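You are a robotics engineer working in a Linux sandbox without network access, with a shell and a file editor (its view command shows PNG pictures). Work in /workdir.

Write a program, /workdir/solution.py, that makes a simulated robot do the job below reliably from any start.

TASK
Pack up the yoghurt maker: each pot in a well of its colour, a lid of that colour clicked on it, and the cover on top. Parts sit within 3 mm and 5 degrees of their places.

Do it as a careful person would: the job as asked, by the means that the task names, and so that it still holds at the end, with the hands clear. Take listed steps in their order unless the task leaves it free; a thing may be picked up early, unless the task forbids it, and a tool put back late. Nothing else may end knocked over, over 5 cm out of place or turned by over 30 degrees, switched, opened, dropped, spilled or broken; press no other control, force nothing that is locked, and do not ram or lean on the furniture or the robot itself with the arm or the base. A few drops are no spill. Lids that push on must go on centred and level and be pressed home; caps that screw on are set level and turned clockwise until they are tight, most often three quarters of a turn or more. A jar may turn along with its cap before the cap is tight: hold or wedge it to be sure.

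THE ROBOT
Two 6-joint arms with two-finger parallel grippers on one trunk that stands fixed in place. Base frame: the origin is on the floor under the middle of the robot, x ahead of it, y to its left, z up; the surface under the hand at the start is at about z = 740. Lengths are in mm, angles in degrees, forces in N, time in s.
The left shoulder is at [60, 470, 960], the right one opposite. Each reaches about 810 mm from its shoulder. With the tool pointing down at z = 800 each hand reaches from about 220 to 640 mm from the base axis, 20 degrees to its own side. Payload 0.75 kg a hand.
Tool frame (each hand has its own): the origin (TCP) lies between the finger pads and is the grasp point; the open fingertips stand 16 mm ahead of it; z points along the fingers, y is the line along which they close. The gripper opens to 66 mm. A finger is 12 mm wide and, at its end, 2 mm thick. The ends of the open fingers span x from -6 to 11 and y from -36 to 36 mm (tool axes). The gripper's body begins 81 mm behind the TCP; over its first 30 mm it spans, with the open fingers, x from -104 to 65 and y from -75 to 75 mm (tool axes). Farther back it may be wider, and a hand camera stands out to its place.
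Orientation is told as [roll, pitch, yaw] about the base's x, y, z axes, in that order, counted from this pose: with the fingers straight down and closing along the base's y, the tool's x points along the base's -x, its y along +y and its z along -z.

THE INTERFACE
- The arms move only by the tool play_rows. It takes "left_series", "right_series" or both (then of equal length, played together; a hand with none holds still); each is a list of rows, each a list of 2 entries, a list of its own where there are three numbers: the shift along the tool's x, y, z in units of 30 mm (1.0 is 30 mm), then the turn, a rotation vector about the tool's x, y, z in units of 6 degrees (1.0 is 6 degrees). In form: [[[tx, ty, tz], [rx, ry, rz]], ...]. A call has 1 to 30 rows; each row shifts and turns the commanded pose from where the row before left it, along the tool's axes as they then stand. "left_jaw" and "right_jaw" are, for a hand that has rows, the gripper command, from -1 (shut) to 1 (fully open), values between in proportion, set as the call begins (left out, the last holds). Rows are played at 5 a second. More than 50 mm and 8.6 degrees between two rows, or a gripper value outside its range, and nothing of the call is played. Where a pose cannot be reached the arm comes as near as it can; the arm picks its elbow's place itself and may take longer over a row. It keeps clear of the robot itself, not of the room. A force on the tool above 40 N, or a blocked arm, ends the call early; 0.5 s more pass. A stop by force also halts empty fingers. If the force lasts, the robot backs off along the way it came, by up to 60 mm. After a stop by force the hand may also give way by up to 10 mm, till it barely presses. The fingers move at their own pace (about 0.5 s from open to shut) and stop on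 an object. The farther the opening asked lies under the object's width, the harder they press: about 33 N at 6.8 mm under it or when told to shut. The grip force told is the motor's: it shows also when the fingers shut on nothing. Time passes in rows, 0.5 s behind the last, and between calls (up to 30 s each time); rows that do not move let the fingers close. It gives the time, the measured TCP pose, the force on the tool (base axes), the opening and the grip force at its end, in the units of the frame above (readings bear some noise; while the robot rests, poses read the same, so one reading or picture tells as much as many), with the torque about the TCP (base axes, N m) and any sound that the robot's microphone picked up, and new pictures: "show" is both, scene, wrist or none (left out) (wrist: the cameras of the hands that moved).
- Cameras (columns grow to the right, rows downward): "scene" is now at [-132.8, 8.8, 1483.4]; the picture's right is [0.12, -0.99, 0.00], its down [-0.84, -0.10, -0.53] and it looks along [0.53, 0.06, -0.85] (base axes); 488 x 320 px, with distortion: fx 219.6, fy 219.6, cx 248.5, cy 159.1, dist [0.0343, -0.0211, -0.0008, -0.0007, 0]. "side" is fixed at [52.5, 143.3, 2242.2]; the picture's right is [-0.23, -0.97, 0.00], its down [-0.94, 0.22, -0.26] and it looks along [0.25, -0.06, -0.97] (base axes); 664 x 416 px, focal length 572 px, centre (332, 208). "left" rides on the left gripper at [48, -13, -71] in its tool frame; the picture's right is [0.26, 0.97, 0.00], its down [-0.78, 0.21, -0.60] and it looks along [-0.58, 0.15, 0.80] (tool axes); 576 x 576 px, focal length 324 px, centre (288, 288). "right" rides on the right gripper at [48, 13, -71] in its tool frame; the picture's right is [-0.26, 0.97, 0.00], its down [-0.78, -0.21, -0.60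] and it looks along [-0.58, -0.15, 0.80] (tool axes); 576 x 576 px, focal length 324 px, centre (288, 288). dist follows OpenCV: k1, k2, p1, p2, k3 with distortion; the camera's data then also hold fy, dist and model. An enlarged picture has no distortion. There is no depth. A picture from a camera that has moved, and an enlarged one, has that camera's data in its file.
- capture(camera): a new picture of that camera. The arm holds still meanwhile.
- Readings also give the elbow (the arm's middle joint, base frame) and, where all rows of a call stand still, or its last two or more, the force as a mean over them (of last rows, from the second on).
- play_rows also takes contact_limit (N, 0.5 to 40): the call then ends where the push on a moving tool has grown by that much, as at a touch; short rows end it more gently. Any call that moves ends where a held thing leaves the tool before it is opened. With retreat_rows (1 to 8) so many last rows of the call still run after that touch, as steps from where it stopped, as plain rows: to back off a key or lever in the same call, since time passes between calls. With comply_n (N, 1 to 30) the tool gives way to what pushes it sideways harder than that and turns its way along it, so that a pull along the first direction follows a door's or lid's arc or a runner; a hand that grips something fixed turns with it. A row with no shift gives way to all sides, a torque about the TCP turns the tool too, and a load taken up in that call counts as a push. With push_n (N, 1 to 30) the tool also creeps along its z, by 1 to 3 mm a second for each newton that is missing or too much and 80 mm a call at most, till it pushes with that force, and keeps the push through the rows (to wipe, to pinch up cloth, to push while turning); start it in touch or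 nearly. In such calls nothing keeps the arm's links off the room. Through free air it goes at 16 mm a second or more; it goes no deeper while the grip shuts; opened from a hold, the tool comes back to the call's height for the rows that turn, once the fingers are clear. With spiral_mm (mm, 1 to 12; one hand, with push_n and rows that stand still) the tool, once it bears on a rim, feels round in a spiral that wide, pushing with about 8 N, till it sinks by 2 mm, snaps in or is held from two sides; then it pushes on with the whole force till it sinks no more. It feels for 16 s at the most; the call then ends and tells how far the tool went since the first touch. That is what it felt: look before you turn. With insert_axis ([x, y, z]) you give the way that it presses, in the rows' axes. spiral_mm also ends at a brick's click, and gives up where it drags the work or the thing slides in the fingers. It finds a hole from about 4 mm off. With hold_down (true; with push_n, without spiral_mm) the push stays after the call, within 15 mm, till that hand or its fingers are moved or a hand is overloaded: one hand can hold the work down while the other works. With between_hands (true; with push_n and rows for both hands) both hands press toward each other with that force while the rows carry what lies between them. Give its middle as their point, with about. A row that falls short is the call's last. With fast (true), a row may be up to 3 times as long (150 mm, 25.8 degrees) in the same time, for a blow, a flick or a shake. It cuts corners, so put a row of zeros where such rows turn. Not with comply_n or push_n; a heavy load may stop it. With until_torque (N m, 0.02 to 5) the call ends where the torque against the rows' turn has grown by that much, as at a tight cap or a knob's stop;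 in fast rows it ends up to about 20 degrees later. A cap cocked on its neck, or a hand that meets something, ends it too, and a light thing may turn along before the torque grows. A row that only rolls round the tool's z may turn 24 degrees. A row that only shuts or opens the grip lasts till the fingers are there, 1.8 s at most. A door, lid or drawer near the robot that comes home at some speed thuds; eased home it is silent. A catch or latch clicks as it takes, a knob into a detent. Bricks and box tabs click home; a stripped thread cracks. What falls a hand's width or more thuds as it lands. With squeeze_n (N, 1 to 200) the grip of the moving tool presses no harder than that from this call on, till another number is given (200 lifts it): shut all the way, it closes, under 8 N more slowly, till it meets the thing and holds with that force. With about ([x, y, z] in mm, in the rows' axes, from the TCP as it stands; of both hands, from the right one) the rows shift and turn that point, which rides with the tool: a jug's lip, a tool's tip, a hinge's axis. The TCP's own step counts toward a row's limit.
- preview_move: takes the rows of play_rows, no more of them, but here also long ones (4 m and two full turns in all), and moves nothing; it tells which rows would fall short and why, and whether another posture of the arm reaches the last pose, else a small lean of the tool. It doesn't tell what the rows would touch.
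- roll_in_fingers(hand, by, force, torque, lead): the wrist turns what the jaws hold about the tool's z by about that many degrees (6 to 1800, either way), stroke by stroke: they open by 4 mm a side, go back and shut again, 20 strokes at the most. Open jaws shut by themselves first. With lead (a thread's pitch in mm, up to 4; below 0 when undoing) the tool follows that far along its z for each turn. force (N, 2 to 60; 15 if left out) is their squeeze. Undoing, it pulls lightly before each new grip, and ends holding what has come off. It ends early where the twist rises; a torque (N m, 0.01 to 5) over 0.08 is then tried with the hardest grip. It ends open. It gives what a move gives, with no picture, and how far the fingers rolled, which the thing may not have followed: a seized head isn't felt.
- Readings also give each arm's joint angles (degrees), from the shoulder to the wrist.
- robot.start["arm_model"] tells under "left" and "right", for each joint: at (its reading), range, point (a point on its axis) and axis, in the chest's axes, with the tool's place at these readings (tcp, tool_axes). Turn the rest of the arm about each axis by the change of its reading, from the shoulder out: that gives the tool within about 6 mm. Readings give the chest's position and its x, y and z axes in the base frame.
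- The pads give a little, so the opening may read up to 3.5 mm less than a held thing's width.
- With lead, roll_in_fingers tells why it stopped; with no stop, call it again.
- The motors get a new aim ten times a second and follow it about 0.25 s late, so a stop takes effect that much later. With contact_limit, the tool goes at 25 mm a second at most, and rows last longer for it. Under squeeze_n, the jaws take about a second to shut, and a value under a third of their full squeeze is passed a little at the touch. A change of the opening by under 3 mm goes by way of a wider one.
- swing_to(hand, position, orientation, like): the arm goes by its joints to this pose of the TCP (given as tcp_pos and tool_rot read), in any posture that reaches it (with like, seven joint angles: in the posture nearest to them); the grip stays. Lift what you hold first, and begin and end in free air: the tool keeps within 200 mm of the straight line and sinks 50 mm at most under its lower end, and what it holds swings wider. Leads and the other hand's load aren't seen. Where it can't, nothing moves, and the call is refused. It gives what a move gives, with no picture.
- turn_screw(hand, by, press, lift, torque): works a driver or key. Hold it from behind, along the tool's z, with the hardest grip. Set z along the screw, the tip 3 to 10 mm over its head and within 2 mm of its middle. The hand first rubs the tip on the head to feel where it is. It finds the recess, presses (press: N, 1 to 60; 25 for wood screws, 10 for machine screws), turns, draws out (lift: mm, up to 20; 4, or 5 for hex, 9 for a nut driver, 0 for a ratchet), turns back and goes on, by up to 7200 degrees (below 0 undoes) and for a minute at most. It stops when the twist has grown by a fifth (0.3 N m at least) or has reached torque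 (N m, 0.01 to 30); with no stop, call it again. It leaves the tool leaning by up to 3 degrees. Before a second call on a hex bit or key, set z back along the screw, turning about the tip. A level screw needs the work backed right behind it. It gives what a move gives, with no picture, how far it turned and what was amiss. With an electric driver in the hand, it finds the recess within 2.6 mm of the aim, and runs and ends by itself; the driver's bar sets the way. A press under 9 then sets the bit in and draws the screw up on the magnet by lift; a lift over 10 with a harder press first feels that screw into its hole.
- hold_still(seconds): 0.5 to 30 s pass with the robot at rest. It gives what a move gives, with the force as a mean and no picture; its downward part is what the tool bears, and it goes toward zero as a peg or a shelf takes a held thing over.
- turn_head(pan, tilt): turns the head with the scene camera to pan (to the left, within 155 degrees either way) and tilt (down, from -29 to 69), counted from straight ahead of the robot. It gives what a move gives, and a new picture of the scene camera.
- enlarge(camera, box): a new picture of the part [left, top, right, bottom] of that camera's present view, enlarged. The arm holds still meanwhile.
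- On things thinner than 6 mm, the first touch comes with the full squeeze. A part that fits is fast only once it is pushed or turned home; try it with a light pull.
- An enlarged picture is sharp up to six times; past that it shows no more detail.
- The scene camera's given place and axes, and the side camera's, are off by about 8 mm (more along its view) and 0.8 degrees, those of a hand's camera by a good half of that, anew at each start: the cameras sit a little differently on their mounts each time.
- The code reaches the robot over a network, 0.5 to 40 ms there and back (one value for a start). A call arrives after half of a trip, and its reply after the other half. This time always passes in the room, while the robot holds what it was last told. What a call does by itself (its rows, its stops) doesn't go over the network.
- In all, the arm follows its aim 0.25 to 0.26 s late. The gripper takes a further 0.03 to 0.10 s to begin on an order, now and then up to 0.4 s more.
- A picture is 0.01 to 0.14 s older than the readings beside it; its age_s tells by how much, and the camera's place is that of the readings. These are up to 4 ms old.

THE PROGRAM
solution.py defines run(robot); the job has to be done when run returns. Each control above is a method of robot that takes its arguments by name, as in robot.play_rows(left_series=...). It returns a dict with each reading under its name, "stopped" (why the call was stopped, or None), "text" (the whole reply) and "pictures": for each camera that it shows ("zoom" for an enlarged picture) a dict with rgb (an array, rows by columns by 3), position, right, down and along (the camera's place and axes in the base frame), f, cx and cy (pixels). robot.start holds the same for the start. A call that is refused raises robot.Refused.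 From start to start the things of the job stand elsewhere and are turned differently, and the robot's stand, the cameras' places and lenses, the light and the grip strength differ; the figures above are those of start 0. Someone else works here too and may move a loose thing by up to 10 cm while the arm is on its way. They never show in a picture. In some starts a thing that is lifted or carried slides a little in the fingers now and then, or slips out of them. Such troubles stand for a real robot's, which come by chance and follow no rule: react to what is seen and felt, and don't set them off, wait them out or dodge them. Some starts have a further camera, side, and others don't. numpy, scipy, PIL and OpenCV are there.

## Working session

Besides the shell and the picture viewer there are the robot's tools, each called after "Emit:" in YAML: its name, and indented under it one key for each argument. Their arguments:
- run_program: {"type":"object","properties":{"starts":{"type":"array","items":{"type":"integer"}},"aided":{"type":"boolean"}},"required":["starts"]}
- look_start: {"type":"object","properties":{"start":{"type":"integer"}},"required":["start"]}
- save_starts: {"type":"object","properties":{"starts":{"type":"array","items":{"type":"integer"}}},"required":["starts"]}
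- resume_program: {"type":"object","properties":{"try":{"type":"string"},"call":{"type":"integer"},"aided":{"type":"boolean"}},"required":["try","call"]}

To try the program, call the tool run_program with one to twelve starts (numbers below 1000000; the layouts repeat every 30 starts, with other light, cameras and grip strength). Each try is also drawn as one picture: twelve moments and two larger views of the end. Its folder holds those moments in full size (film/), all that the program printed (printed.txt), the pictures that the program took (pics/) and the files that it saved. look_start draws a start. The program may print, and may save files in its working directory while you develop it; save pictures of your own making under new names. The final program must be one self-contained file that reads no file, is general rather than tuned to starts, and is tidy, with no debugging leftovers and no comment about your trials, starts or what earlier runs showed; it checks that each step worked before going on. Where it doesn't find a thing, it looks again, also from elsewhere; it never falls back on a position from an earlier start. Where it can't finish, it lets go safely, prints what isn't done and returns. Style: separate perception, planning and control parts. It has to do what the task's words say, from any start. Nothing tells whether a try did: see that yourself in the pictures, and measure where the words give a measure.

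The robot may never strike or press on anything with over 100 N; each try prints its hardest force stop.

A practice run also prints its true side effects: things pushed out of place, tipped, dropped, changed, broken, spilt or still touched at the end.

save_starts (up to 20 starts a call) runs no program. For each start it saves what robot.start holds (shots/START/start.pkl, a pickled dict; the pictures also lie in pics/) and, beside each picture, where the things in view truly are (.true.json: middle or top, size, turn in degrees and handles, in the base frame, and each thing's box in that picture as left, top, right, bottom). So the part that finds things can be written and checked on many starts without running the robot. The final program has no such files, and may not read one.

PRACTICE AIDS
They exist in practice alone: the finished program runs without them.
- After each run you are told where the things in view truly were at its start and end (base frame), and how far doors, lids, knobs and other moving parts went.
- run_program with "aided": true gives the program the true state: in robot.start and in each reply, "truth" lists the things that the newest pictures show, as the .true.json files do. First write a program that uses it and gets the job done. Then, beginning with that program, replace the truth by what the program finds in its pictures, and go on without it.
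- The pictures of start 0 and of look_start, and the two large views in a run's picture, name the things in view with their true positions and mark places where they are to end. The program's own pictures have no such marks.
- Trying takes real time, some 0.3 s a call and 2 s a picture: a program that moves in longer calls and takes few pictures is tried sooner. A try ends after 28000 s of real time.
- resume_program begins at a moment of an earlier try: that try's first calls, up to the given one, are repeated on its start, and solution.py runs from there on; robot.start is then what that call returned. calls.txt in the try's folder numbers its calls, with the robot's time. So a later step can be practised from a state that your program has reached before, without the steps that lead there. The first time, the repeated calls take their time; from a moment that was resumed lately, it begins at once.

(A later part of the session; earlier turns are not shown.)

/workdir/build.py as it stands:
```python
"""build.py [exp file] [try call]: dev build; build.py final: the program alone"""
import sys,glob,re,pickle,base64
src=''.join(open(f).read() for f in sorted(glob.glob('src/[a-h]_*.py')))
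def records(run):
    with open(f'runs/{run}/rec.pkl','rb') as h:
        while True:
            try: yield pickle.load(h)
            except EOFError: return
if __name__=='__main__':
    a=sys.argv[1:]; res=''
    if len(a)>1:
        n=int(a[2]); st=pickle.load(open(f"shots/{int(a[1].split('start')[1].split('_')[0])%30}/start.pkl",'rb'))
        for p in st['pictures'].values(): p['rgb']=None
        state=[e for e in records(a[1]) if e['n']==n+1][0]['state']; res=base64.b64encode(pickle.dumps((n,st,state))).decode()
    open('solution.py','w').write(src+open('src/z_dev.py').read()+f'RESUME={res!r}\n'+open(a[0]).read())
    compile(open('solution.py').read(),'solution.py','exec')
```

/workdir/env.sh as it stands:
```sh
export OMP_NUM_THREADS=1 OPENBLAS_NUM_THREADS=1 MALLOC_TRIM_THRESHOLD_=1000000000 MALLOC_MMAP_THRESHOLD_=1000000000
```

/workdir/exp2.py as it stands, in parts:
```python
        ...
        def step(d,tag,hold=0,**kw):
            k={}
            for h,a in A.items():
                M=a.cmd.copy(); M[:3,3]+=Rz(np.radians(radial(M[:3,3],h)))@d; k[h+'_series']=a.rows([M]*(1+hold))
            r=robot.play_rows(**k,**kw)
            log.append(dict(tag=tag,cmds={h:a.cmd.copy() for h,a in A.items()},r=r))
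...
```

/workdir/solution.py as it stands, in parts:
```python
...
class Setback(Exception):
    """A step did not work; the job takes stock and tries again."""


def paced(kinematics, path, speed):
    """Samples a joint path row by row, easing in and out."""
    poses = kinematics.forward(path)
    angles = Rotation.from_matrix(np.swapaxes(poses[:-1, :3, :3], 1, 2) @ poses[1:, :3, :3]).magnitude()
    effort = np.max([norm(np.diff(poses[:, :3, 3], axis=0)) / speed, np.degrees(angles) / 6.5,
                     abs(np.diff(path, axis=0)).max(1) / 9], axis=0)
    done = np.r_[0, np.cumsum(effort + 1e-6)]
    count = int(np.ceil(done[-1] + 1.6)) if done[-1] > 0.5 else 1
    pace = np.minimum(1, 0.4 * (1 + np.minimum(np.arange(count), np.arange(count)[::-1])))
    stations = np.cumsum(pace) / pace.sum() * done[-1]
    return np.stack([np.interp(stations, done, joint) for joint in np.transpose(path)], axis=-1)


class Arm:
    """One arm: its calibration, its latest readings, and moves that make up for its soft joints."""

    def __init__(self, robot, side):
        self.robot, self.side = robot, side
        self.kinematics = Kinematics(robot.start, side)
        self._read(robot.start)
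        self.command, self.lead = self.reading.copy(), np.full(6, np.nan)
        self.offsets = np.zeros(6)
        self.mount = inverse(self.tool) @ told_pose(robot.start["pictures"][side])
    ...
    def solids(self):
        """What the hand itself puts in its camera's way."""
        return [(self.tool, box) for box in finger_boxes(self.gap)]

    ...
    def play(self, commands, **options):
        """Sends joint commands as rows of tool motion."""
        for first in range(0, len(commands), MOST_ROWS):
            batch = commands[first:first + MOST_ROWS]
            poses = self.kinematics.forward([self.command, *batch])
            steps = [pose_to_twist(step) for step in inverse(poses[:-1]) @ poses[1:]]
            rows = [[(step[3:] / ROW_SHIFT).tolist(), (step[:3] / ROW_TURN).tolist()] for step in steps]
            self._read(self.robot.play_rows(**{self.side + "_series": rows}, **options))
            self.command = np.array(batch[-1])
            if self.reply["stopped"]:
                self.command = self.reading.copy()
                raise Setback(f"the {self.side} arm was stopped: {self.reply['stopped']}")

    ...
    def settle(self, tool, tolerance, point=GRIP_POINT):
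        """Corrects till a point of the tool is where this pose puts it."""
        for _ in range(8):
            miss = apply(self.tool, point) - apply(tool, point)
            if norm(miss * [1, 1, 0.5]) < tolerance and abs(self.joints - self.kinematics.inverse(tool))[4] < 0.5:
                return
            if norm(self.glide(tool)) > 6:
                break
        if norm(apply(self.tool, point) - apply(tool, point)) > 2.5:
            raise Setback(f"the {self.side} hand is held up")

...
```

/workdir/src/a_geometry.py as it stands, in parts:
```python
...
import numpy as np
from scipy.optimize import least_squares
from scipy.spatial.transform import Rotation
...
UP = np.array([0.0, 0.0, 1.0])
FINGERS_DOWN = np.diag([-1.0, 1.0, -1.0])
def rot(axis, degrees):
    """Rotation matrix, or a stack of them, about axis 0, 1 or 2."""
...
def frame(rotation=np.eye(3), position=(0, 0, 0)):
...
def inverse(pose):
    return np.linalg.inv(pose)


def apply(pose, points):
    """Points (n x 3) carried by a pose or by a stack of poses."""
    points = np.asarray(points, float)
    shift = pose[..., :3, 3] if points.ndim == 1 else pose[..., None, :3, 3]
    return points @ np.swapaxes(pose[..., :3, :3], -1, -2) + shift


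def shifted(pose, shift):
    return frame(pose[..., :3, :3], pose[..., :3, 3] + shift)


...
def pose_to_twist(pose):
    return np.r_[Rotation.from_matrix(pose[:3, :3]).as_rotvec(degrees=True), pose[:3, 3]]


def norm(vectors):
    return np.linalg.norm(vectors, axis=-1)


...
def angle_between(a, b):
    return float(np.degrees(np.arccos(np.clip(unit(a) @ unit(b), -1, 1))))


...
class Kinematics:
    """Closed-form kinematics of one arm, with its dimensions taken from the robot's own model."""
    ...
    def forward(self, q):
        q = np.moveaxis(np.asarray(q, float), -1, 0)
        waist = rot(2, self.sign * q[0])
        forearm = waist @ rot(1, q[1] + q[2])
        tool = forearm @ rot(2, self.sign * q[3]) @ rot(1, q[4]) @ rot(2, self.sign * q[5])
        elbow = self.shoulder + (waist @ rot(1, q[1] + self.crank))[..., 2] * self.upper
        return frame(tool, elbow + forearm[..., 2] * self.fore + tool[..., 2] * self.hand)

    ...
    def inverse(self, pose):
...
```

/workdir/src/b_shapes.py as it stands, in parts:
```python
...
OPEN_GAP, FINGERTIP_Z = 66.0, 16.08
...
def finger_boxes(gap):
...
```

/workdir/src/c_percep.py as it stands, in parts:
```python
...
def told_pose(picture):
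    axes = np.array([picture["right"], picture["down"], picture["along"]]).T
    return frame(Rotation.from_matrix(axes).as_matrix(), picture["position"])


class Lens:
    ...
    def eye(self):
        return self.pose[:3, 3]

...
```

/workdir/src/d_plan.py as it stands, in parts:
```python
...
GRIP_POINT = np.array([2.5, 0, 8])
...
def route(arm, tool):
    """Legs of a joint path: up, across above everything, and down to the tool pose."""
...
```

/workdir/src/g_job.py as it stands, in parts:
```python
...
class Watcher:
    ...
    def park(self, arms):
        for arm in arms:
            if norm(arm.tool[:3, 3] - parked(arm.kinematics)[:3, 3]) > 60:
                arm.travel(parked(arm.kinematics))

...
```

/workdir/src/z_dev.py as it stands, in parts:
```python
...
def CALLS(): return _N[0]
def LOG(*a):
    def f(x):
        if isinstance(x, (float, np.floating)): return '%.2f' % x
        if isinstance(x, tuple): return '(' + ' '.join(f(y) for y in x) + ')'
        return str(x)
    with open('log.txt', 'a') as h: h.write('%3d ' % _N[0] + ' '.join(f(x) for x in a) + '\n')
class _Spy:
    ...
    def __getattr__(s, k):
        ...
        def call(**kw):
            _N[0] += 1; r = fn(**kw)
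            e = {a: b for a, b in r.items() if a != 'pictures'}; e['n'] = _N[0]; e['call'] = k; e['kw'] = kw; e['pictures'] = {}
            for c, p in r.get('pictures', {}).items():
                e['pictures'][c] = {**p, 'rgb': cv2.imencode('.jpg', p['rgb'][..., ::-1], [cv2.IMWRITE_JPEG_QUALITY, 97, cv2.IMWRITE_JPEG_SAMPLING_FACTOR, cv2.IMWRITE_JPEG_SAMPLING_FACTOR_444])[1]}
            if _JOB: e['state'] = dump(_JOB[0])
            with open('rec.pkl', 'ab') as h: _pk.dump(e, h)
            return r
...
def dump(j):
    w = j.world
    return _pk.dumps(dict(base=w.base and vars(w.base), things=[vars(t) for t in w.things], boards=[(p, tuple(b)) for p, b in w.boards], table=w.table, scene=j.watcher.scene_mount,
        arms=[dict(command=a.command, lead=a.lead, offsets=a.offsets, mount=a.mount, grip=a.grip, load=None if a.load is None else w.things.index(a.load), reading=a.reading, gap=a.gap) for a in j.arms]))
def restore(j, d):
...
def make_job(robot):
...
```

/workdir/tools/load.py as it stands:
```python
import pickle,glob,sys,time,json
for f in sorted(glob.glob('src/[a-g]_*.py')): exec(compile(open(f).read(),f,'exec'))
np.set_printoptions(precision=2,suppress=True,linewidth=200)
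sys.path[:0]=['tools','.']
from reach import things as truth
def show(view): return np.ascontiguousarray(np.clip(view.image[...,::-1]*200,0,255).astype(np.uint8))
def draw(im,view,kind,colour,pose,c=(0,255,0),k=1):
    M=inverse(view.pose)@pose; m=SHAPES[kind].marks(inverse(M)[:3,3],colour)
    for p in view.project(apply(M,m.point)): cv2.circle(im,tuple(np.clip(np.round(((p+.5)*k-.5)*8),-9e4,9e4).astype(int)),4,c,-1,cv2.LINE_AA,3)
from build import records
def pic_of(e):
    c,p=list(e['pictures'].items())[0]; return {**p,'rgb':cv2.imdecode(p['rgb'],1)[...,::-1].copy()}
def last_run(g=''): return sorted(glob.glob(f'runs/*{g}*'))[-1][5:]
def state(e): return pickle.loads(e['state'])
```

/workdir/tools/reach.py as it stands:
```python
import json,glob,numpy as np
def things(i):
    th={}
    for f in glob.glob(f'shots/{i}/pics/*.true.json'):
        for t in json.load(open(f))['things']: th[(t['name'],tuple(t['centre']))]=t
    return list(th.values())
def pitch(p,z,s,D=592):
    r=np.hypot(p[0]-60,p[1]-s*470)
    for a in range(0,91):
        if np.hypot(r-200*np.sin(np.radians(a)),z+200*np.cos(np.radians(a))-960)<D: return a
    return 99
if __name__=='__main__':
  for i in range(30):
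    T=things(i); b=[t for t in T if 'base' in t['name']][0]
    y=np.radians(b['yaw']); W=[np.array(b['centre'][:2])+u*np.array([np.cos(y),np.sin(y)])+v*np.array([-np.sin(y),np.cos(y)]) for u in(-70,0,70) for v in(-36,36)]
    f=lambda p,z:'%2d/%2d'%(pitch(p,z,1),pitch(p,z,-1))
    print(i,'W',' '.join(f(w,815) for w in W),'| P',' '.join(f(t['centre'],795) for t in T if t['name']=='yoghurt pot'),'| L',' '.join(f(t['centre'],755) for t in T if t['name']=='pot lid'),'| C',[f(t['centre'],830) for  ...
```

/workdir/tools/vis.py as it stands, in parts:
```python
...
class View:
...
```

```bash
cd /workdir && . ./env.sh && ./L 010 | head -8; python - <<'EOF'
import pickle,numpy as np
np.set_printoptions(precision=2,suppress=True,linewidth=200,sign=' ',floatmode='fixed')
o=pickle.load(open('runs/010_start1/out.pkl','rb'))
p=None
for tag,c,q,qi,F,T,t in o:
    if tag[0]==0 and tag[1] in('swing','rest','j0','j1','j3','j4','rand'):
        qq=(q+qi)/2
        if p is not None: print(tag[1].ljust(5),'dc',c-p[0],'dq',qq-p[1],'lead',c-qq)
        else: print(c-qq)
    p=(c,(q+qi)/2)
EOF
```

```text
  2 time_s: 3.3
left_tcp_pos: [329.6, 282.1, 892.8]
left_tool_rot: [0.0, 1.2, -34.5]
left_wrist_force: [5.2, -3.5, -1.0]
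left_torque: [-0.03, 0.05, 0.03]
left_finger_gap: 66.0
left_finger_force: 0.1
left_joint angles: [34.9, 4.1, 0.0, 118.7, 0.0, 58.4, 0.3]
[ 0.25 -1.22 -0.05 -0.00  0.07 -0.33]
rest  dc [ 0.00  0.00  0.00  0.00  0.00  0.00] dq [ 0.01 -0.05  0.07 -0.00  0.19 -0.24] lead [ 0.24 -1.17 -0.11 -0.00 -0.12 -0.09]
j0    dc [ 1.50  0.00  0.00  0.00  0.00  0.00] dq [ 1.32 -0.02 -0.00  0.00  0.12  0.02] lead [ 0.42 -1.16 -0.11 -0.00 -0.23 -0.11]
j0    dc [-3.00  0.00  0.00  0.00  0.00  0.00] dq [-2.33 -0.00  0.01 -0.00 -0.01 -0.08] lead [-0.25 -1.16 -0.12 -0.00 -0.22 -0.03]
j0    dc [ 3.00  0.00  0.00  0.00  0.00  0.00] dq [ 2.43 -0.10  0.00  0.11  0.00 -0.00] lead [ 0.33 -1.05 -0.13 -0.11 -0.22 -0.03]
j0    dc [-3.00  0.00  0.00  0.00  0.00  0.00] dq [-2.30 -0.03  0.03 -0.33 -0.11 -0.01] lead [-0.37 -1.02 -0.16  0.22 -0.12 -0.02]
j0    dc [ 1.50  0.00  0.00  0.00  0.00  0.00] dq [ 0.90  0.02 -0.02  0.06  0.09 -0.04] lead [ 0.23 -1.05 -0.14  0.16 -0.21  0.01]
rest  dc [ 0.00  0.00  0.00  0.00  0.00  0.00] dq [ 0.00 -0.01  0.05  0.00  0.01  0.00] lead [ 0.23 -1.03 -0.20  0.16 -0.22  0.01]
j1    dc [ 0.00  1.50  0.00  0.00  0.00  0.00] dq [ 0.03  0.40  0.04  0.05 -0.14  0.08] lead [ 0.19  0.07 -0.24  0.11 -0.08 -0.07]
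j1    dc [ 0.00 -3.00  0.00  0.00  0.00  0.00] dq [-0.02 -1.70  0.00 -0.00  0.10 -0.07] lead [ 0.21 -1.23 -0.24  0.11 -0.18 -0.00]
j1    dc [ 0.00  3.00  0.00  0.00  0.00  0.00] dq [ 0.05  1.95 -0.02 -0.00 -0.18 -0.00] lead [ 0.17 -0.18 -0.22  0.11  0.00  0.00]
j1    dc [ 0.00 -3.00  0.00  0.00  0.00  0.00] dq [ 0.02 -1.87  0.02  0.22  0.10 -0.04] lead [ 0.15 -1.31 -0.24 -0.11 -0.09  0.04]
j1    dc [ 0.00  1.50  0.00  0.00  0.00  0.00] dq [-0.08  0.61 -0.00 -0.00 -0.05 -0.08] lead [ 0.22 -0.42 -0.24 -0.11 -0.04  0.12]
rest  dc [ 0.00  0.00  0.00  0.00  0.00  0.00] dq [ 0.00  0.01  0.00  0.00 -0.01 -0.00] lead [ 0.22 -0.43 -0.24 -0.11 -0.03  0.12]
rest  dc [ 0.00  0.00  0.00  0.00  0.00  0.00] dq [ 0.01 -0.00  0.03  0.00 -0.02  0.01] lead [ 0.16 -0.45  0.07  0.00 -0.07  0.07]
j3    dc [ 0.00  0.00  0.00  1.50  0.00  0.00] dq [-0.00  0.09  0.10  1.52  0.01 -0.05] lead [ 0.16 -0.54 -0.02 -0.02 -0.08  0.12]
j3    dc [ 0.00  0.00  0.00 -3.00  0.00  0.00] dq [ 0.00 -0.01  0.22 -2.87 -0.31 -0.00] lead [ 0.16 -0.52 -0.24 -0.15  0.22  0.13]
j3    dc [ 0.00  0.00  0.00  3.00  0.00  0.00] dq [ 0.02  0.01 -0.04  2.43  0.28  0.25] lead [ 0.14 -0.54 -0.20  0.42 -0.06 -0.12]
j3    dc [ 0.00  0.00  0.00 -3.00  0.00  0.00] dq [-0.00  0.01  0.04 -2.49 -0.05 -0.01] lead [ 0.14 -0.54 -0.24 -0.09 -0.01 -0.11]
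j3    dc [ 0.00  0.00  0.00  1.50  0.00  0.00] dq [ 0.00  0.11 -0.03  1.30  0.02 -0.04] lead [ 0.14 -0.65 -0.22  0.11 -0.03 -0.08]
rest  dc [ 0.00  0.00  0.00  0.00  0.00  0.00] dq [-0.02  0.00  0.01  0.11 -0.01 -0.05] lead [ 0.16 -0.66 -0.22 -0.00 -0.02 -0.03]
j4    dc [ 0.00  0.00  0.00 -0.00  1.50  0.00] dq [ 0.01 -0.03  0.05  0.11  1.39 -0.02] lead [ 0.15 -0.62 -0.27 -0.11  0.09 -0.00]
j4    dc [ 0.00  0.00  0.00  0.00 -3.00  0.00] dq [ 0.02  0.03 -0.04 -0.11 -2.59  0.10] lead [ 0.13 -0.65 -0.24  0.00 -0.31 -0.10]
j4    dc [ 0.00  0.00  0.00  0.00  3.00  0.00] dq [ 0.00 -0.01  0.00 -0.10  2.71  0.03] lead [ 0.13 -0.64 -0.24  0.11 -0.02 -0.13]
j4    dc [ 0.00  0.00  0.00  0.00 -3.00  0.00] dq [-0.01 -0.00  0.02 -0.00 -2.92 -0.11] lead [ 0.14 -0.64 -0.26  0.11 -0.11 -0.02]
j4    dc [ 0.00  0.00  0.00  0.00  1.50  0.00] dq [-0.01  0.02 -0.02  0.11  1.60  0.00] lead [ 0.16 -0.66 -0.23 -0.00 -0.21 -0.03]
rest  dc [ 0.00  0.00  0.00  0.00  0.00  0.00] dq [ 0.00  0.00  0.00  0.00  0.00  0.00] lead [ 0.16 -0.66 -0.23 -0.00 -0.21 -0.03]
rest  dc [ 0.00  0.00  0.00  0.00  0.00  0.00] dq [ 0.00 -0.01  0.01  0.00 -0.00  0.00] lead [ 0.14 -0.63 -0.34  0.11 -0.08  0.27]
rand  dc [ 0.27 -0.46 -0.92 -0.97  0.63  0.83] dq [ 0.00  0.02 -0.20 -0.69  0.53  0.88] lead [ 0.41 -1.11 -1.06 -0.16  0.02  0.22]
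rand  dc [-0.06  0.92  1.01  1.84  0.01 -1.82] dq [ 0.05 -0.00  0.10  1.39  0.05 -1.26] lead [ 0.30 -0.19 -0.15  0.28 -0.03 -0.35]
rand  dc [ 0.50 -1.39  0.37 -1.52  0.09  1.08] dq [ 0.21 -0.61  0.28 -1.08  0.17  0.28] lead [ 0.59 -0.97 -0.07 -0.16 -0.11  0.45]
rand  dc [-1.12  0.78 -1.40 -0.10 -0.39  0.21] dq [-0.03  0.01 -0.33 -0.54 -0.32  0.62] lead [-0.50 -0.20 -1.14  0.28 -0.17  0.04]
rand  dc [ 0.63 -0.08  1.94  1.71  0.03  0.01] dq [-0.02 -0.02  1.06  1.74 -0.04 -0.03] lead [ 0.15 -0.25 -0.26  0.25 -0.11  0.08]
rest  dc [ 0.00  0.00  0.00  0.00  0.00  0.00] dq [ 0.00  0.02 -0.01  0.00  0.04  0.00] lead [ 0.15 -0.27 -0.25  0.25 -0.15  0.07]
rand  dc [ 0.15  0.01 -1.72 -0.52 -0.32 -0.68] dq [-0.03 -0.03 -0.98 -0.23 -0.14 -0.31] lead [ 0.32 -0.23 -0.99 -0.04 -0.33 -0.29]
rand  dc [-0.41  1.00  1.60 -0.73  0.09  0.02] dq [ 0.04  0.94  0.69 -0.71 -0.28 -0.08] lead [-0.12 -0.16 -0.08 -0.06  0.04 -0.19]
rand  dc [ 0.22 -1.10 -1.08  1.06 -0.69  0.60] dq [-0.01 -0.27 -0.12  1.04 -0.46  0.00] lead [ 0.11 -1.00 -1.05 -0.04 -0.19  0.41]
rand  dc [-1.02  0.99  0.79 -1.30  1.30 -1.13] dq [-0.71  0.05  0.01 -1.21  0.99 -0.59] lead [-0.19 -0.06 -0.27 -0.13  0.12 -0.13]
rand  dc [ 0.50 -1.36 -0.67  1.11 -1.29 -0.01] dq [-0.01 -0.28 -0.01  1.09 -0.86 -0.14] lead [ 0.32 -1.14 -0.94 -0.10 -0.31  0.00]
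rest  dc [ 0.00  0.00  0.00  0.00  0.00  0.00] dq [ 0.01 -0.02 -0.08  0.00 -0.01  0.01] lead [ 0.31 -1.13 -0.87 -0.11 -0.30 -0.00]
rand  dc [ 0.14  0.10 -0.72 -0.43  0.14  1.24] dq [ 0.23  0.00 -0.54 -0.70 -0.02  1.12] lead [ 0.22 -1.03 -1.04  0.16 -0.15  0.12]
rand  dc [-0.41  1.49  0.55 -0.95  0.66  0.51] dq [-0.00  0.59  0.00 -0.91  0.56  0.74] lead [-0.19 -0.14 -0.50  0.12 -0.05 -0.11]
rand  dc [ 0.48  0.02  0.27  0.64 -0.02  0.14] dq [ 0.09  0.20  0.01  0.71 -0.12 -0.05] lead [ 0.20 -0.31 -0.25  0.05  0.05  0.08]
rand  dc [ 1.02 -0.99  0.52  0.14 -0.18 -0.42] dq [ 0.88 -0.06  0.26  0.00  0.00 -0.02] lead [ 0.34 -1.24  0.01  0.20 -0.13 -0.32]
rand  dc [-1.07  0.55 -0.09  0.87 -0.83 -0.11] dq [-0.66 -0.01  0.01  1.08 -0.65 -0.54] lead [-0.06 -0.68 -0.09 -0.01 -0.30  0.11]
rest  dc [ 0.00  0.00  0.00  0.00  0.00  0.00] dq [-0.01 -0.01  0.03 -0.00 -0.01 -0.01] lead [-0.05 -0.67 -0.12 -0.01 -0.29  0.12]
rand  dc [ 1.03  0.47 -1.39 -0.14  1.73  0.46] dq [ 0.72  0.01 -0.68 -0.47  1.57  0.59] lead [ 0.26 -0.21 -0.83  0.33 -0.13 -0.02]
rand  dc [-1.56  0.01  1.75 -0.08 -1.00 -1.45] dq [-1.03  0.11  0.78  0.30 -0.89 -1.22] lead [-0.27 -0.30  0.14 -0.06 -0.25 -0.25]
rand  dc [ 1.31 -0.10 -1.25 -0.57 -0.07  1.40] dq [ 0.59  0.00 -0.13 -0.47 -0.23  0.80] lead [ 0.45 -0.40 -0.99 -0.15 -0.10  0.35]
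rand  dc [-1.52 -0.38  0.70 -1.02  0.55 -1.83] dq [-0.76 -0.02 -0.01 -0.95  0.63 -1.15] lead [-0.31 -0.76 -0.28 -0.22 -0.17 -0.33]
rand  dc [ 1.43 -0.44  0.63  0.08  0.24  0.10] dq [ 0.79 -0.10  0.32 -0.12  0.38 -0.03] lead [ 0.33 -1.10  0.02 -0.03 -0.30 -0.21]
rest  dc [ 0.00  0.00  0.00  0.00  0.00  0.00] dq [ 0.08 -0.07  0.10  0.00 -0.03  0.02] lead [ 0.26 -1.03 -0.08 -0.03 -0.27 -0.23]
rand  dc [-0.83 -0.16  0.07  0.99 -1.16  0.35] dq [-0.18 -0.00 -0.03  0.93 -0.82 -0.03] lead [-0.39 -1.19  0.02  0.03 -0.62  0.14]
rand  dc [ 1.09 -0.41 -1.68 -0.55  0.65  0.62] dq [ 0.40 -0.53 -0.89 -0.47  0.17  0.47] lead [ 0.29 -1.07 -0.77 -0.04 -0.14  0.30]
rand  dc [-0.16  0.67  0.33  0.25  0.46  0.14] dq [-0.00  0.11 -0.08  0.22  0.77  0.14] lead [ 0.14 -0.51 -0.37 -0.02 -0.44  0.31]
rand  dc [ 0.30 -0.38  0.53  0.36  0.06 -0.96] dq [ 0.27 -0.01  0.00 -0.00 -0.09 -0.12] lead [ 0.16 -0.88  0.16  0.35 -0.29 -0.53]
rand  dc [-1.11  1.08 -1.02  0.46 -0.87  1.37] dq [-0.49  0.44 -0.02  0.60 -1.12  0.65] lead [-0.45 -0.24 -0.84  0.20 -0.04  0.19]
rest  dc [ 0.00  0.00  0.00  0.00  0.00  0.00] dq [-0.01  0.09 -0.02  0.00  0.04  0.14] lead [-0.44 -0.32 -0.81  0.20 -0.07  0.05]
```

```bash
cd /workdir && . ./env.sh && python - <<'EOF'
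import pickle,numpy as np
np.set_printoptions(precision=2,suppress=True,linewidth=200,sign=' ',floatmode='fixed')
o=pickle.load(open('runs/010_start1/out.pkl','rb'))
for ip in range(3):
    O=[e for e in o if e[0][0]==ip]
    c=np.array([e[1] for e in O]); q=np.array([(e[2]+e[3])/2 for e in O]); tag=np.array([e[0][1] for e in O])[1:]
    dq=np.diff(q,axis=0); lead=(c-q)[1:]
    print('pose',ip,c[0])
    for name,sel in (('step',(tag!='slow')&(tag!='ramp')),('slow',tag=='slow'),('ramp',tag=='ramp')):
        for s in (1,-1):
            m=np.where((s*dq>(.2 if name!='ramp' else .08))&sel[:,None],lead,np.nan)
            print('  ',name,s,'mean',np.nanmean(m,0),'sd',np.nanstd(m,0))
O=[e for e in o if e[0][0]==1]
p=None
for tag,c,q,qi,F,T,t in O:
    qq=(q+qi)/2
    if tag[1]=='ramp': print('dq',qq-p,'lead',c-qq)
    p=qq
EOF
```

```text
pose 0 [ 35.13   2.85 118.68  -0.00  58.47  -0.00]
   step 1 mean [ 0.33 -0.20 -0.05  0.07 -0.10  0.21] sd [ 0.12  0.14  0.13  0.15  0.16  0.22]
   step -1 mean [-0.27 -1.12 -0.99 -0.01 -0.18 -0.24] sd [ 0.12  0.12  0.14  0.17  0.20  0.17]
   slow 1 mean [ 0.27 -0.34  0.05  0.10 -0.11  0.33] sd [ 0.12  0.03  0.15  0.21  0.12  0.17]
   slow -1 mean [-0.39 -1.29 -0.81 -0.02 -0.05 -0.30] sd [ 0.07  0.12  0.10  0.13  0.16  0.22]
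   ramp 1 mean [ 0.20 -0.37 -0.12  0.01  0.28  0.07] sd [ 0.06  0.10  0.08  0.06  0.18  0.13]
   ramp -1 mean [-0.50 -1.30 -0.79  0.06  0.19 -0.42] sd [ 0.07  0.11  0.09  0.07  0.23  0.09]
pose 1 [25.56 27.81 81.83 -0.00 60.36 -0.00]
   step 1 mean [ 0.32 -0.54 -0.08  0.06 -0.07  0.34] sd [ 0.09  0.14  0.23  0.12  0.22  0.09]
   step -1 mean [-0.24 -1.84 -0.97 -0.07 -0.11 -0.10] sd [ 0.12  0.04  0.29  0.14  0.22  0.31]
   slow 1 mean [ 0.38 -0.50 -0.36  0.14 -0.12  0.40] sd [ 0.05  0.00  0.23  0.14  0.17  0.10]
   slow -1 mean [-0.39 -1.68 -0.98 -0.14 -0.03  0.03] sd [ 0.04  0.00  0.29  0.15  0.23  0.15]
   ramp 1 mean [ 0.26 -0.38 -0.46  0.01  0.02  0.12] sd [ 0.05  0.12  0.16  0.09  0.17  0.10]
   ramp -1 mean [-0.35 -1.74 -0.84 -0.13  0.27 -0.17] sd [ 0.06  0.03  0.12  0.07  0.18  0.13]
pose 2 [44.42 49.46 53.73  0.00 31.81 -0.00]
   step 1 mean [ 0.18 -0.74 -0.30 -0.01 -0.18  0.06] sd [ 0.09  0.08  0.21  0.33  0.30  0.27]
   step -1 mean [-0.21 -2.76 -0.96  0.13 -0.13 -0.12] sd [ 0.21  0.15  0.43  0.18  0.16  0.35]
   slow 1 mean [ 0.20   nan -0.15 -0.07 -0.07 -0.47] sd [ 0.12   nan  0.24  0.11  0.20  0.18]
   slow -1 mean [-0.32   nan -0.94  0.17 -0.40 -0.07] sd [ 0.05   nan  0.11  0.30  0.21  0.15]
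   ramp 1 mean [ 0.24 -0.69 -0.31  0.10 -0.32 -0.26] sd [ 0.07  0.10  0.17  0.24  0.27  0.22]
   ramp -1 mean [-0.39 -2.15 -0.63  0.40 -0.15 -0.01] sd [ 0.07  0.01  0.30  0.21  0.30  0.27]
dq [-0.01 -0.02  0.03 -0.04  0.39  0.61] lead [-0.21 -0.62 -0.68 -0.07 -0.18  0.08]
dq [-0.00  0.03  0.05 -0.00 -0.48 -0.00] lead [-0.05 -0.49 -0.58  0.08  0.45  0.23]
dq [ 0.01 -0.01  0.03  0.20  0.47  0.21] lead [ 0.09 -0.34 -0.46  0.03  0.12  0.17]
dq [ 0.01  0.10  0.07  0.21  0.18  0.06] lead [ 0.23 -0.29 -0.38 -0.03  0.09  0.26]
dq [ 0.02  0.06  0.14  0.15  0.04  0.05] lead [ 0.36 -0.20 -0.37 -0.03  0.20  0.36]
dq [ 0.27  0.23  0.07  0.04  0.20  0.30] lead [ 0.23 -0.28 -0.29  0.08  0.15  0.21]
dq [ 0.02  0.12  0.19  0.15 -0.06  0.04] lead [ 0.36 -0.25 -0.33  0.08  0.36  0.32]
dq [ 0.29  0.30  0.02  0.16  0.38  0.34] lead [ 0.23 -0.41 -0.20  0.07  0.14  0.13]
dq [ 0.13 -0.00  0.42  0.05  0.18  0.23] lead [ 0.25 -0.25 -0.47  0.17  0.10  0.05]
dq [ 0.10  0.21 -0.02  0.21  0.05  0.00] lead [ 0.29 -0.31 -0.30  0.11  0.20  0.20]
dq [ 0.07 -0.03  0.56  0.32 -0.29 -0.01] lead [ 0.37 -0.13 -0.71 -0.06  0.64  0.36]
dq [ 0.31  0.24 -0.07 -0.05  0.38  0.34] lead [ 0.22 -0.22 -0.49  0.14  0.41  0.17]
dq [ 0.00  0.16  0.05  0.01  0.34 -0.00] lead [ 0.07 -0.53 -0.69 -0.02 -0.09  0.02]
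dq [-0.02  0.03 -0.07 -0.16 -0.55 -0.05] lead [-0.06 -0.71 -0.77 -0.01  0.31 -0.08]
dq [-0.01 -0.00 -0.01  0.01  0.36 -0.01] lead [-0.20 -0.85 -0.91 -0.16 -0.20 -0.22]
dq [ 0.02  0.00 -0.28 -0.22 -0.07  0.02] lead [-0.37 -1.00 -0.79 -0.09 -0.28 -0.39]
dq [-0.31 -0.00 -0.21 -0.00 -0.44 -0.41] lead [-0.21 -1.15 -0.72 -0.24  0.01 -0.13]
dq [ 0.01 -0.00 -0.02 -0.26 -0.03  0.01] lead [-0.37 -1.30 -0.86 -0.13 -0.11 -0.29]
dq [-0.19 -0.02 -0.03 -0.10 -0.55 -0.17] lead [-0.33 -1.43 -0.97 -0.18  0.29 -0.27]
dq [-0.09 -0.01 -0.03 -0.16 -0.16 -0.04] lead [-0.39 -1.58 -1.10 -0.17  0.30 -0.38]
dq [-0.17 -0.02 -0.20 -0.15  0.17 -0.15] lead [-0.36 -1.71 -1.05 -0.16 -0.02 -0.39]
dq [-0.13 -0.06 -0.31 -0.20 -0.03 -0.28] lead [-0.38 -1.80 -0.89 -0.12 -0.14 -0.25]
dq [-0.14 -0.17 -0.33 -0.10 -0.35 -0.21] lead [-0.40 -1.78 -0.71 -0.17  0.06 -0.19]
dq [-0.16 -0.04  0.02 -0.09  0.12 -0.19] lead [-0.39 -1.89 -0.88 -0.22 -0.21 -0.15]
dq [-0.21 -0.29 -0.09 -0.05 -0.47 -0.23] lead [-0.33 -1.74 -0.94 -0.32  0.11 -0.07]
dq [-0.09 -0.20 -0.04 -0.46 -0.26 -0.03] lead [-0.40 -1.70 -1.04 -0.01  0.22 -0.19]
dq [-0.02 -0.01 -0.12  0.22  0.48 -0.13] lead [-0.23 -1.54 -0.78 -0.08 -0.11  0.09]
dq [ 0.02  0.00 -0.02  0.02  0.12  0.38] lead [-0.09 -1.39 -0.61  0.05 -0.08 -0.14]
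dq [-0.02 -0.01  0.02  0.27 -0.01 -0.05] lead [ 0.08 -1.23 -0.48 -0.07  0.08  0.06]
dq [ 0.01 -0.01  0.06 -0.06 -0.00  0.14] lead [ 0.22 -1.07 -0.39  0.14  0.24  0.07]
dq [ 0.08  0.01  0.18  0.16  0.21  0.03] lead [ 0.29 -0.93 -0.42  0.13  0.18  0.19]
dq [ 0.09 -0.00  0.35  0.31 -0.15  0.01] lead [ 0.34 -0.78 -0.62 -0.03  0.48  0.33]
dq [ 0.32 -0.02 -0.00 -0.02  0.47  0.42] lead [ 0.18 -0.61 -0.47  0.14  0.16  0.06]
dq [ 0.02  0.13 -0.00  0.16  0.48  0.10] lead [ 0.31 -0.59 -0.31  0.13 -0.17  0.11]
dq [ 0.18  0.10  0.07  0.16  0.08  0.08] lead [ 0.28 -0.53 -0.23  0.12 -0.10  0.18]
dq [ 0.11  0.03  0.12  0.26 -0.10  0.11] lead [ 0.32 -0.41 -0.20  0.02  0.15  0.22]
dq [ 0.20  0.07  0.51  0.22  0.01  0.09] lead [ 0.27 -0.34 -0.56 -0.05  0.29  0.27]
dq [ 0.01  0.21 -0.00  0.26  0.19  0.06] lead [ 0.41 -0.39 -0.41 -0.16  0.24  0.37]<stdin>:12: RuntimeWarning: Mean of empty slice
numpy/lib/_nanfunctions_impl.py:2015: RuntimeWarning: Degrees of freedom <= 0 for slice.
  var = nanvar(a, axis=axis, dtype=dtype, out=out, ddof=ddof,
```

```bash
cd /workdir && . ./env.sh && python - <<'EOF'
exec(open('tools/load.py').read())
o=pickle.load(open('runs/010_start1/out.pkl','rb')); K=Kinematics(pickle.load(open('shots/1/start.pkl','rb')),'left')
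for ip in range(3):
    O=[e for e in o if e[0]==(ip,'ramp')]
    d=np.array([pose_to_twist(inverse(K.forward(e[1]))@K.forward(e[3])) for e in O])
    for sl in (slice(5,12),slice(22,26),slice(34,38)): print(ip,'mean',d[sl].mean(0),'sd',d[sl].std(0,ddof=1))
for ip in range(3):
  for tag in ('j0','j3','j5'):
    O=[e for e in o if e[0]==(ip,tag)]
    d=np.array([pose_to_twist(inverse(K.forward(e[1]))@K.forward(e[3])) for e in O]); print(ip,tag,d.mean(0),d.std(0,ddof=1))
print([round(b[-1]-a[-1],2) for a,b in zip(o[:12],o[1:])])
EOF
```

```text
0 mean [-0.08  0.07 -0.18 -0.37  1.73  2.12] sd [0.11 0.19 0.07 0.53 0.25 0.68]
0 mean [-0.08  2.08  0.12  5.97 -2.49 11.6 ] sd [0.1  0.12 0.08 0.28 0.24 0.25]
0 mean [-0.04  0.02  0.02 -0.6   1.35  2.25] sd [0.14 0.05 0.12 0.26 0.29 0.18]
1 mean [-0.12  0.37 -0.08  1.91  2.78  4.17] sd [0.08 0.15 0.04 0.56 0.44 0.39]
1 mean [ 0.2   2.62  0.14  9.95 -4.02 19.05] sd [0.09 0.24 0.06 1.05 0.24 0.55]
1 mean [-0.04  0.6  -0.1   2.4   2.87  5.18] sd [0.08 0.15 0.06 0.65 0.39 0.38]
2 mean [-0.33  1.33 -0.17 11.53  4.66  8.34] sd [0.09 0.33 0.23 2.67 0.53 2.07]
2 mean [ 0.24  3.43  0.22 29.98 -5.28 18.85] sd [0.05 0.24 0.21 1.81 0.66 0.33]
2 mean [-0.33  0.98 -0.05  8.82  3.58  6.21] sd [0.15 0.2  0.07 0.44 0.67 0.56]
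0 j0 [-0.04  1.42 -0.09  2.78  0.52  6.84] [0.12 0.08 0.42 0.06 1.79 0.29]
0 j3 [-0.04  0.71 -0.15  1.7   1.03  3.99] [0.21 0.17 0.11 0.62 0.74 0.58]
0 j5 [-0.04  0.94 -0.03  2.66  1.03  5.06] [0.05 0.09 0.47 0.32 0.15 0.05]
1 j0 [-0.11  1.38 -0.18  6.34  1.16  8.93] [0.09 0.04 0.21 0.19 1.9  0.09]
1 j3 [-0.01  1.27 -0.08  5.31  1.03  8.58] [0.2  0.09 0.18 0.29 0.91 0.12]
1 j5 [-0.06  1.42  0.    5.52  0.77  8.84] [0.07 0.16 0.35 0.61 0.18 0.07]
2 j0 [ 0.    1.82 -0.06 15.91  1.25  8.86] [0.17 0.22 0.13 1.03 1.44 0.24]
2 j3 [-0.03  1.92 -0.03 16.61  1.16 10.52] [0.12 0.19 0.15 0.63 0.77 0.07]
2 j5 [-0.02  1.91  0.04 16.79  0.74 10.83] [0.15 0.19 0.34 0.81 0.73 0.19]
[1.1, 0.9, 0.9, 1.0, 0.9, 0.9, 1.1, 0.9, 1.0, 0.9, 0.9, 0.9]
```

```bash
cd /workdir && . ./env.sh
python - <<'EOF'
exec(open('tools/load.py').read())
R={e['n']:e for e in records('009_start1')}
ims=[]
for n in (11,19,22,26):
    p=pic_of(R[n]); ims.append(cv2.resize(p['rgb'][...,::-1],(400,400),interpolation=cv2.INTER_AREA))
print({k:v for k,v in p.items() if k!='rgb'})
cv2.imwrite('views/a.png',np.hstack(ims))
EOF
```

```text
{'position': array([286.8, 283. , 959.3]), 'right': array([0.07, 1.  , 0.02]), 'down': array([ 0.8 , -0.07,  0.6 ]), 'along': array([ 0.6 , -0.03, -0.8 ]), 'f': 323.9, 'cx': 288.0, 'cy': 288.0, 'age_s': 0.022}
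```

View /workdir/views/a.png

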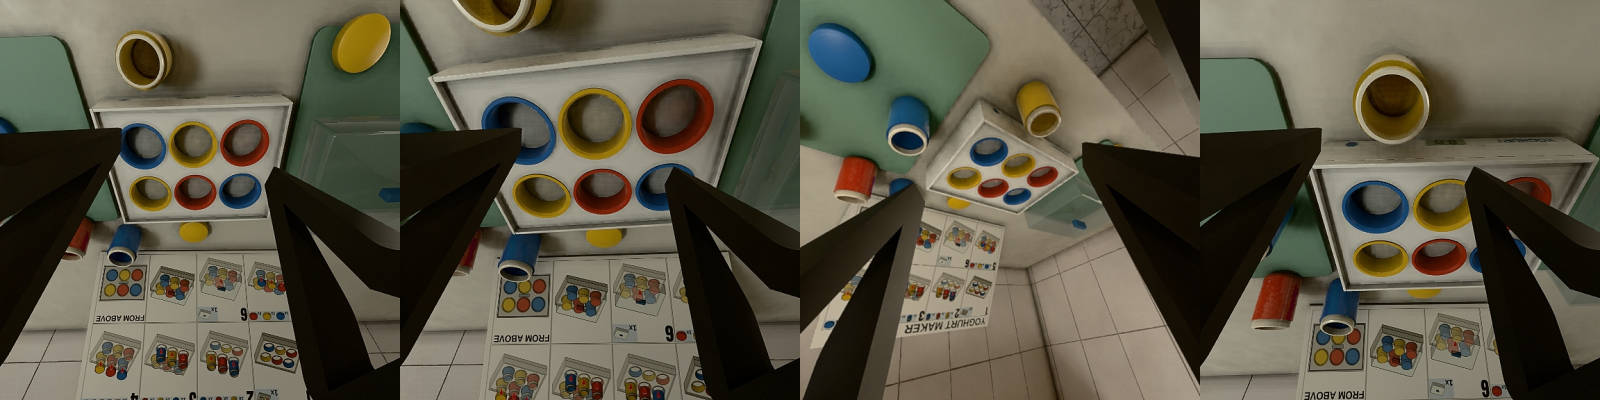

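```bash
cd /workdir && . ./env.sh && cat > src/e_control.py <<'EOF'
# ======================================================================================
# Control
# ======================================================================================

STICKY = np.array([True, True, True, False, False, False])
LEAST_STEP = 0.02  # degrees
LEEWAY = np.array([1.2, 1.2, 2.5, 0.4, 0.4, 0.9])  # what a fine move may miss by, as a twist in the base's axes
ROW_SHIFT, ROW_TURN, MOST_ROWS = 30.0, 6.0, 30
FAST, CARRYING, SLOW, CREEPING = 36.0, 26.0, 12.0, 3.0  # mm per row


class Setback(Exception):
    """A step did not work; the job takes stock and tries again."""


def lead(kinematics, joints, way):
    """How far each joint's command must lead it against sag and friction, rising (way 1) or falling (-1)."""
    span = norm(kinematics.forward(joints)[:2, 3] - kinematics.shoulder[:2])
    sag = np.array([0, 0.16 - span / 390, -0.55, 0, 0, 0])
    return sag + way * np.array([0.28, 0.1 + span / 1000, 0.38, 0.05, 0.03, 0.22])


def paced(kinematics, path, speed):
    """Samples a joint path row by row, easing in and out."""
    poses = kinematics.forward(path)
    angles = Rotation.from_matrix(np.swapaxes(poses[:-1, :3, :3], 1, 2) @ poses[1:, :3, :3]).magnitude()
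    effort = np.max([norm(np.diff(poses[:, :3, 3], axis=0)) / speed, np.degrees(angles) / 6.5,
                     abs(np.diff(path, axis=0)).max(1) / 9], axis=0)
    done = np.r_[0, np.cumsum(effort + 1e-6)]
    count = int(np.ceil(done[-1] + 1.6)) if done[-1] > 0.5 else 1
    pace = np.minimum(1, 0.4 * (1 + np.minimum(np.arange(count), np.arange(count)[::-1])))
    stations = np.cumsum(pace) / pace.sum() * done[-1]
    return np.stack([np.interp(stations, done, joint) for joint in np.transpose(path)], axis=-1)


class Arm:
    """One arm: its calibration, its latest readings, and moves that make up for its soft joints."""

    def __init__(self, robot, side):
        self.robot, self.side = robot, side
        self.kinematics = Kinematics(robot.start, side)
        self._read(robot.start)
        self.way = np.zeros(6)
        self.command = self.reading + lead(self.kinematics, self.reading, self.way)
        self.offsets = np.zeros(6)
        self.mount = inverse(self.tool) @ told_pose(robot.start["pictures"][side])
        self.load = self.grip = None

    def _read(self, reply):
        turn = Rotation.from_euler("xyz", reply[self.side + "_tool_rot"], degrees=True).as_matrix()
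        self.reading = self.kinematics.inverse(frame(turn @ FINGERS_DOWN, reply[self.side + "_tcp_pos"]))
        self.reply, self.gap = reply, reply[self.side + "_finger_gap"]

    @property
    def joints(self):
        return self.reading + self.offsets

    @property
    def tool(self):
        return self.kinematics.forward(self.joints)

    @property
    def solids(self):
        """What the hand itself puts in its camera's way."""
        return [(self.tool, box) for box in finger_boxes(self.gap)]

    @property
    def point(self):
        """The point of the tool frame that counts in fine moves: the load's foot, or the fingertips."""
        return inverse(self.grip)[:3, 3] if self.load else GRIP_POINT

    def miss(self, tool):
        return apply(self.tool, self.point) - apply(tool, self.point)

    def view(self):
        self.play([self.command], show="wrist")
        return View(self.reply["pictures"][self.side], self.tool @ self.mount)

    def enlarged_view(self, box):
        picture = self.robot.enlarge(camera=self.side, box=[int(edge) for edge in box])["pictures"]["zoom"]
        return View(picture, self.tool @ self.mount)

    def play(self, commands, **options):
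        """Sends joint commands as rows of tool motion."""
        for first in range(0, len(commands), MOST_ROWS):
            batch = commands[first:first + MOST_ROWS]
            poses = self.kinematics.forward([self.command, *batch])
            steps = [pose_to_twist(step) for step in inverse(poses[:-1]) @ poses[1:]]
            rows = [[(step[3:] / ROW_SHIFT).tolist(), (step[:3] / ROW_TURN).tolist()] for step in steps]
            self._read(self.robot.play_rows(**{self.side + "_series": rows}, **options))
            self.command = np.array(batch[-1])
            if self.reply["stopped"]:
                self.command, self.way = self.reading.copy(), np.zeros(6)
                raise Setback(f"the {self.side} arm was stopped: {self.reply['stopped']}")

    def follow(self, legs, speed):
        """Leads the joints along the legs of a path; gives which of them were moved."""
        at, command, commands = self.reading, self.command, []
        for goal in np.vstack([paced(self.kinematics, leg, speed) for leg in legs]) - self.offsets:
            moves = abs(goal - at) > LEAST_STEP
            self.way = np.where(moves, np.sign(goal - at), self.way)
            at = np.where(moves, goal, at)
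            command = np.where(moves, goal + lead(self.kinematics, goal, self.way), command)
            commands.append(command)
        moved = command != self.command
        self.play(commands + [command])
        return moved

    def learn(self, gain):
        """In free air, where the joints came to rest tells what the robot's command truly is."""
        self.command = self.command + gain * (self.reading + lead(self.kinematics, self.reading, self.way) - self.command)

    def travel(self, tool):
        self.learn(self.follow(route(self, tool), CARRYING if self.load else FAST))

    def easiest(self, tool):
        """Joints near enough to a pose that leave the sticky ones alone, or at least do not turn them back."""
        goal = self.kinematics.inverse(tool)
        nearby = self.kinematics.forward(goal + 0.01 * np.eye(6))
        slopes = np.c_[Rotation.from_matrix(nearby[:, :3, :3] @ tool[:3, :3].T).as_rotvec(degrees=True),
                       apply(nearby, self.point) - apply(tool, self.point)] / (0.01 * LEEWAY)
        for onward in (1e-3, np.inf):
            bounds = [sign * np.where(STICKY, np.where(self.way == sign, onward, 1e-3), np.inf) for sign in (-1, 1)]
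            best = lsq_linear(slopes.T, (goal - self.joints) @ slopes, bounds, method="bvls")
            if norm(best.fun) < 1:
                return self.joints + best.x
        return goal

    def glide(self, tool, speed=SLOW, free=True):
        """Goes to a pose close by; gives how far the hand stayed from it."""
        moved = self.follow([np.linspace(self.joints, self.easiest(tool), 8)], speed)
        if free and norm(self.miss(tool)) < 8:
            self.learn(0.6 * moved)
        return self.miss(tool)

    def settle(self, tool, tolerance):
        """Corrects till the hand is where this pose puts it."""
        for attempt in range(10):
            if norm(self.miss(tool) * [1, 1, 0.5]) < tolerance * (1 + attempt / 10):
                return
            self.glide(tool)
        if norm(self.miss(tool)) > 2.5:
            raise Setback(f"the {self.side} hand is held up")

    def set_jaw(self, gap):
        self.play([self.command] * 4, **{self.side + "_jaw": float(np.clip(2 * gap / OPEN_GAP - 1, -1, 1))})


EOF
sed -i 's/^from scipy.optimize import least_squares/from scipy.optimize import least_squares, lsq_linear/' src/a_geometry.py
sed -i 's/lead=a.lead/way=a.way/' src/z_dev.py
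cat > exp6.py <<'EOF'
def run(robot):
  j=make_job(robot); rng=np.random.default_rng(0)
  try:
    j.watcher.park(j.arms)
    for arm in j.arms:
        K=arm.kinematics; s=1 if arm.side=='left' else -1
        for r,b,pitch,turn in ((300,-30,0,0),(420,-10,0,60),(520,-30,0,-40),(600,-40,20,30),(660,-20,35,0),(730,-30,52,0)):
            p=K.shoulder*[1,1,0]+rot(2,s*b)[:,0]*r+[0,0,900]
            T=frame(rot(2,s*b+turn*(pitch>0))@rot(1,-pitch)@FINGERS_DOWN@rot(2,turn*(pitch==0)),p)
            arm.travel(shifted(T,60*UP)); m0=arm.miss(shifted(T,60*UP))
            m1=arm.glide(shifted(T,20*UP)); n=CALLS(); arm.settle(shifted(T,20*UP),.7); n1=CALLS()-n
            m2=arm.glide(shifted(T,12*UP),CREEPING); m3=arm.glide(T,6); ns=[]
            for k in range(3):
                U=shifted(T,rng.normal(0,2,3)*[1,1,0]); n=CALLS(); arm.settle(U,.7); ns.append(CALLS()-n)
            tilt=angle_between(arm.tool[:3,2],U[:3,2]); m4=arm.glide(shifted(U,30*UP))
            LOG(arm.side,r,'travel',m0.round(1),'glide',m1.round(1),n1,'creep',m2.round(1),m3.round(1),ns,'tilt',tilt,'up',m4.round(1))
        j.watcher.park([arm])
  except Exception: LOG(_tb.format_exc())
EOF
python build.py exp6.py
```

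```text
(no output)
```

Emit:
run_program:
  starts: [1,40]

```text
start 1: the program ran to its end; ended at 252 s after 186 calls; force stops 0; side effects: none; picture: runs/011_start1/film.png
truly, at the start (base frame, mm): yoghurt maker base middle [469.0, 330.0, 767.0], turned -90.0 degrees; yoghurt pot middle [538.0, -20.0, 782.0], turned 39.0 degrees; yoghurt pot middle [330.0, 280.0, 774.0], turned 82.0 degrees; yoghurt pot middle [449.0, 132.0, 782.0], turned -90.0 degrees; yoghurt pot middle [633.0, 189.0, 774.0], turned 161.0 degrees; yoghurt pot middle [606.0, 101.0, 780.0], turned 146.0 degrees; yoghurt pot middle [600.0, -122.0, 778.0], turned 40.0 degrees; clear cover middle [497.0, 620.0, 790.0], turned -90.0 degrees; pot lid middle [434.0, 881.0, 748.0], turned 114.0 degrees; pot lid middle [626.0, 322.0, 748.0], turned 14.0 degrees; pot lid middle [316.0, 619.0, 756.0], turned -63.0 degrees; pot lid middle [415.0, 41.0, 756.0], turned 177.0 degrees; pot lid middle [348.0, -167.0, 748.0], turned 159.0 degrees; pot lid middle [323.0, 533.0, 756.0], turned -90.0 degrees; parts board middle [449.0, 40.0, 744.0], turned -90.0 degrees; yoghurt maker leaflet middle [786.0, 323.0, 873.0], turned -92.0 degrees
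truly, at the end (base frame, mm): yoghurt maker base middle [469.0, 330.0, 767.0], turned -90.0 degrees; yoghurt pot middle [538.0, -20.0, 782.0], turned 39.0 degrees; yoghurt pot middle [330.0, 280.0, 774.0], turned 82.0 degrees; yoghurt pot middle [449.0, 132.0, 782.0], turned -90.0 degrees; yoghurt pot middle [633.0, 189.0, 774.0], turned 161.0 degrees; yoghurt pot middle [606.0, 101.0, 780.0], turned 146.0 degrees; yoghurt pot middle [600.0, -122.0, 778.0], turned 40.0 degrees; clear cover middle [497.0, 620.0, 790.0], turned -90.0 degrees; pot lid middle [434.0, 881.0, 748.0], turned 114.0 degrees; pot lid middle [626.0, 322.0, 748.0], turned 14.0 degrees; pot lid middle [316.0, 619.0, 756.0], turned -63.0 degrees; pot lid middle [415.0, 41.0, 756.0], turned 177.0 degrees; pot lid middle [348.0, -167.0, 748.0], turned 159.0 degrees; pot lid middle [323.0, 533.0, 756.0], turned -90.0 degrees

start 40: the program ran to its end; ended at 259 s after 193 calls; force stops 0; side effects: none; picture: runs/011_start40/film.png
truly, at the start (base frame, mm): yoghurt maker base middle [471.0, 386.0, 767.0], turned -89.0 degrees; yoghurt pot middle [688.0, 70.0, 774.0], turned 161.0 degrees; yoghurt pot middle [455.0, -23.0, 782.0], turned 128.0 degrees; yoghurt pot middle [611.0, 170.0, 779.0], turned -5.0 degrees; yoghurt pot middle [361.0, -6.0, 782.0], turned 103.0 degrees; yoghurt pot middle [610.0, 75.0, 780.0], turned 105.0 degrees; yoghurt pot middle [456.0, 66.0, 782.0], turned -104.0 degrees; clear cover middle [558.0, 714.0, 790.0], turned -173.0 degrees; pot lid middle [344.0, 670.0, 756.0], turned -90.0 degrees; pot lid middle [321.0, 288.0, 748.0], turned -21.0 degrees; pot lid middle [344.0, 762.0, 756.0], turned -90.0 degrees; pot lid middle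 [374.0, 181.0, 756.0], turned 166.0 degrees; pot lid middle [357.0, -160.0, 748.0], turned 103.0 degrees; pot lid middle [391.0, 898.0, 748.0], turned -10.0 degrees; parts board middle [449.0, 90.0, 744.0], turned -90.0 degrees; yoghurt maker leaflet middle [787.0, 368.0, 873.0], turned -94.0 degrees
truly, at the end (base frame, mm): yoghurt maker base middle [471.0, 386.0, 767.0], turned -89.0 degrees; yoghurt pot middle [688.0, 70.0, 774.0], turned 161.0 degrees; yoghurt pot middle [455.0, -23.0, 782.0], turned 128.0 degrees; yoghurt pot middle [611.0, 170.0, 779.0], turned -5.0 degrees; yoghurt pot middle [361.0, -6.0, 782.0], turned 103.0 degrees; yoghurt pot middle [610.0, 75.0, 780.0], turned 105.0 degrees; yoghurt pot middle [456.0, 66.0, 782.0], turned -104.0 degrees; clear cover middle [558.0, 714.0, 790.0], turned -173.0 degrees; pot lid middle [344.0, 670.0, 756.0], turned -90.0 degrees; pot lid middle [321.0, 288.0, 748.0], turned -21.0 degrees; pot lid middle [344.0, 762.0, 756.0], turned -90.0 degrees; pot lid middle [374.0, 181.0, 756.0], turned 166.0 degrees; pot lid middle [357.0, -160.0, 748.0], turned 103.0 degrees; pot lid middle [391.0, 898.0, 748.0], turned -10.0 degrees
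```

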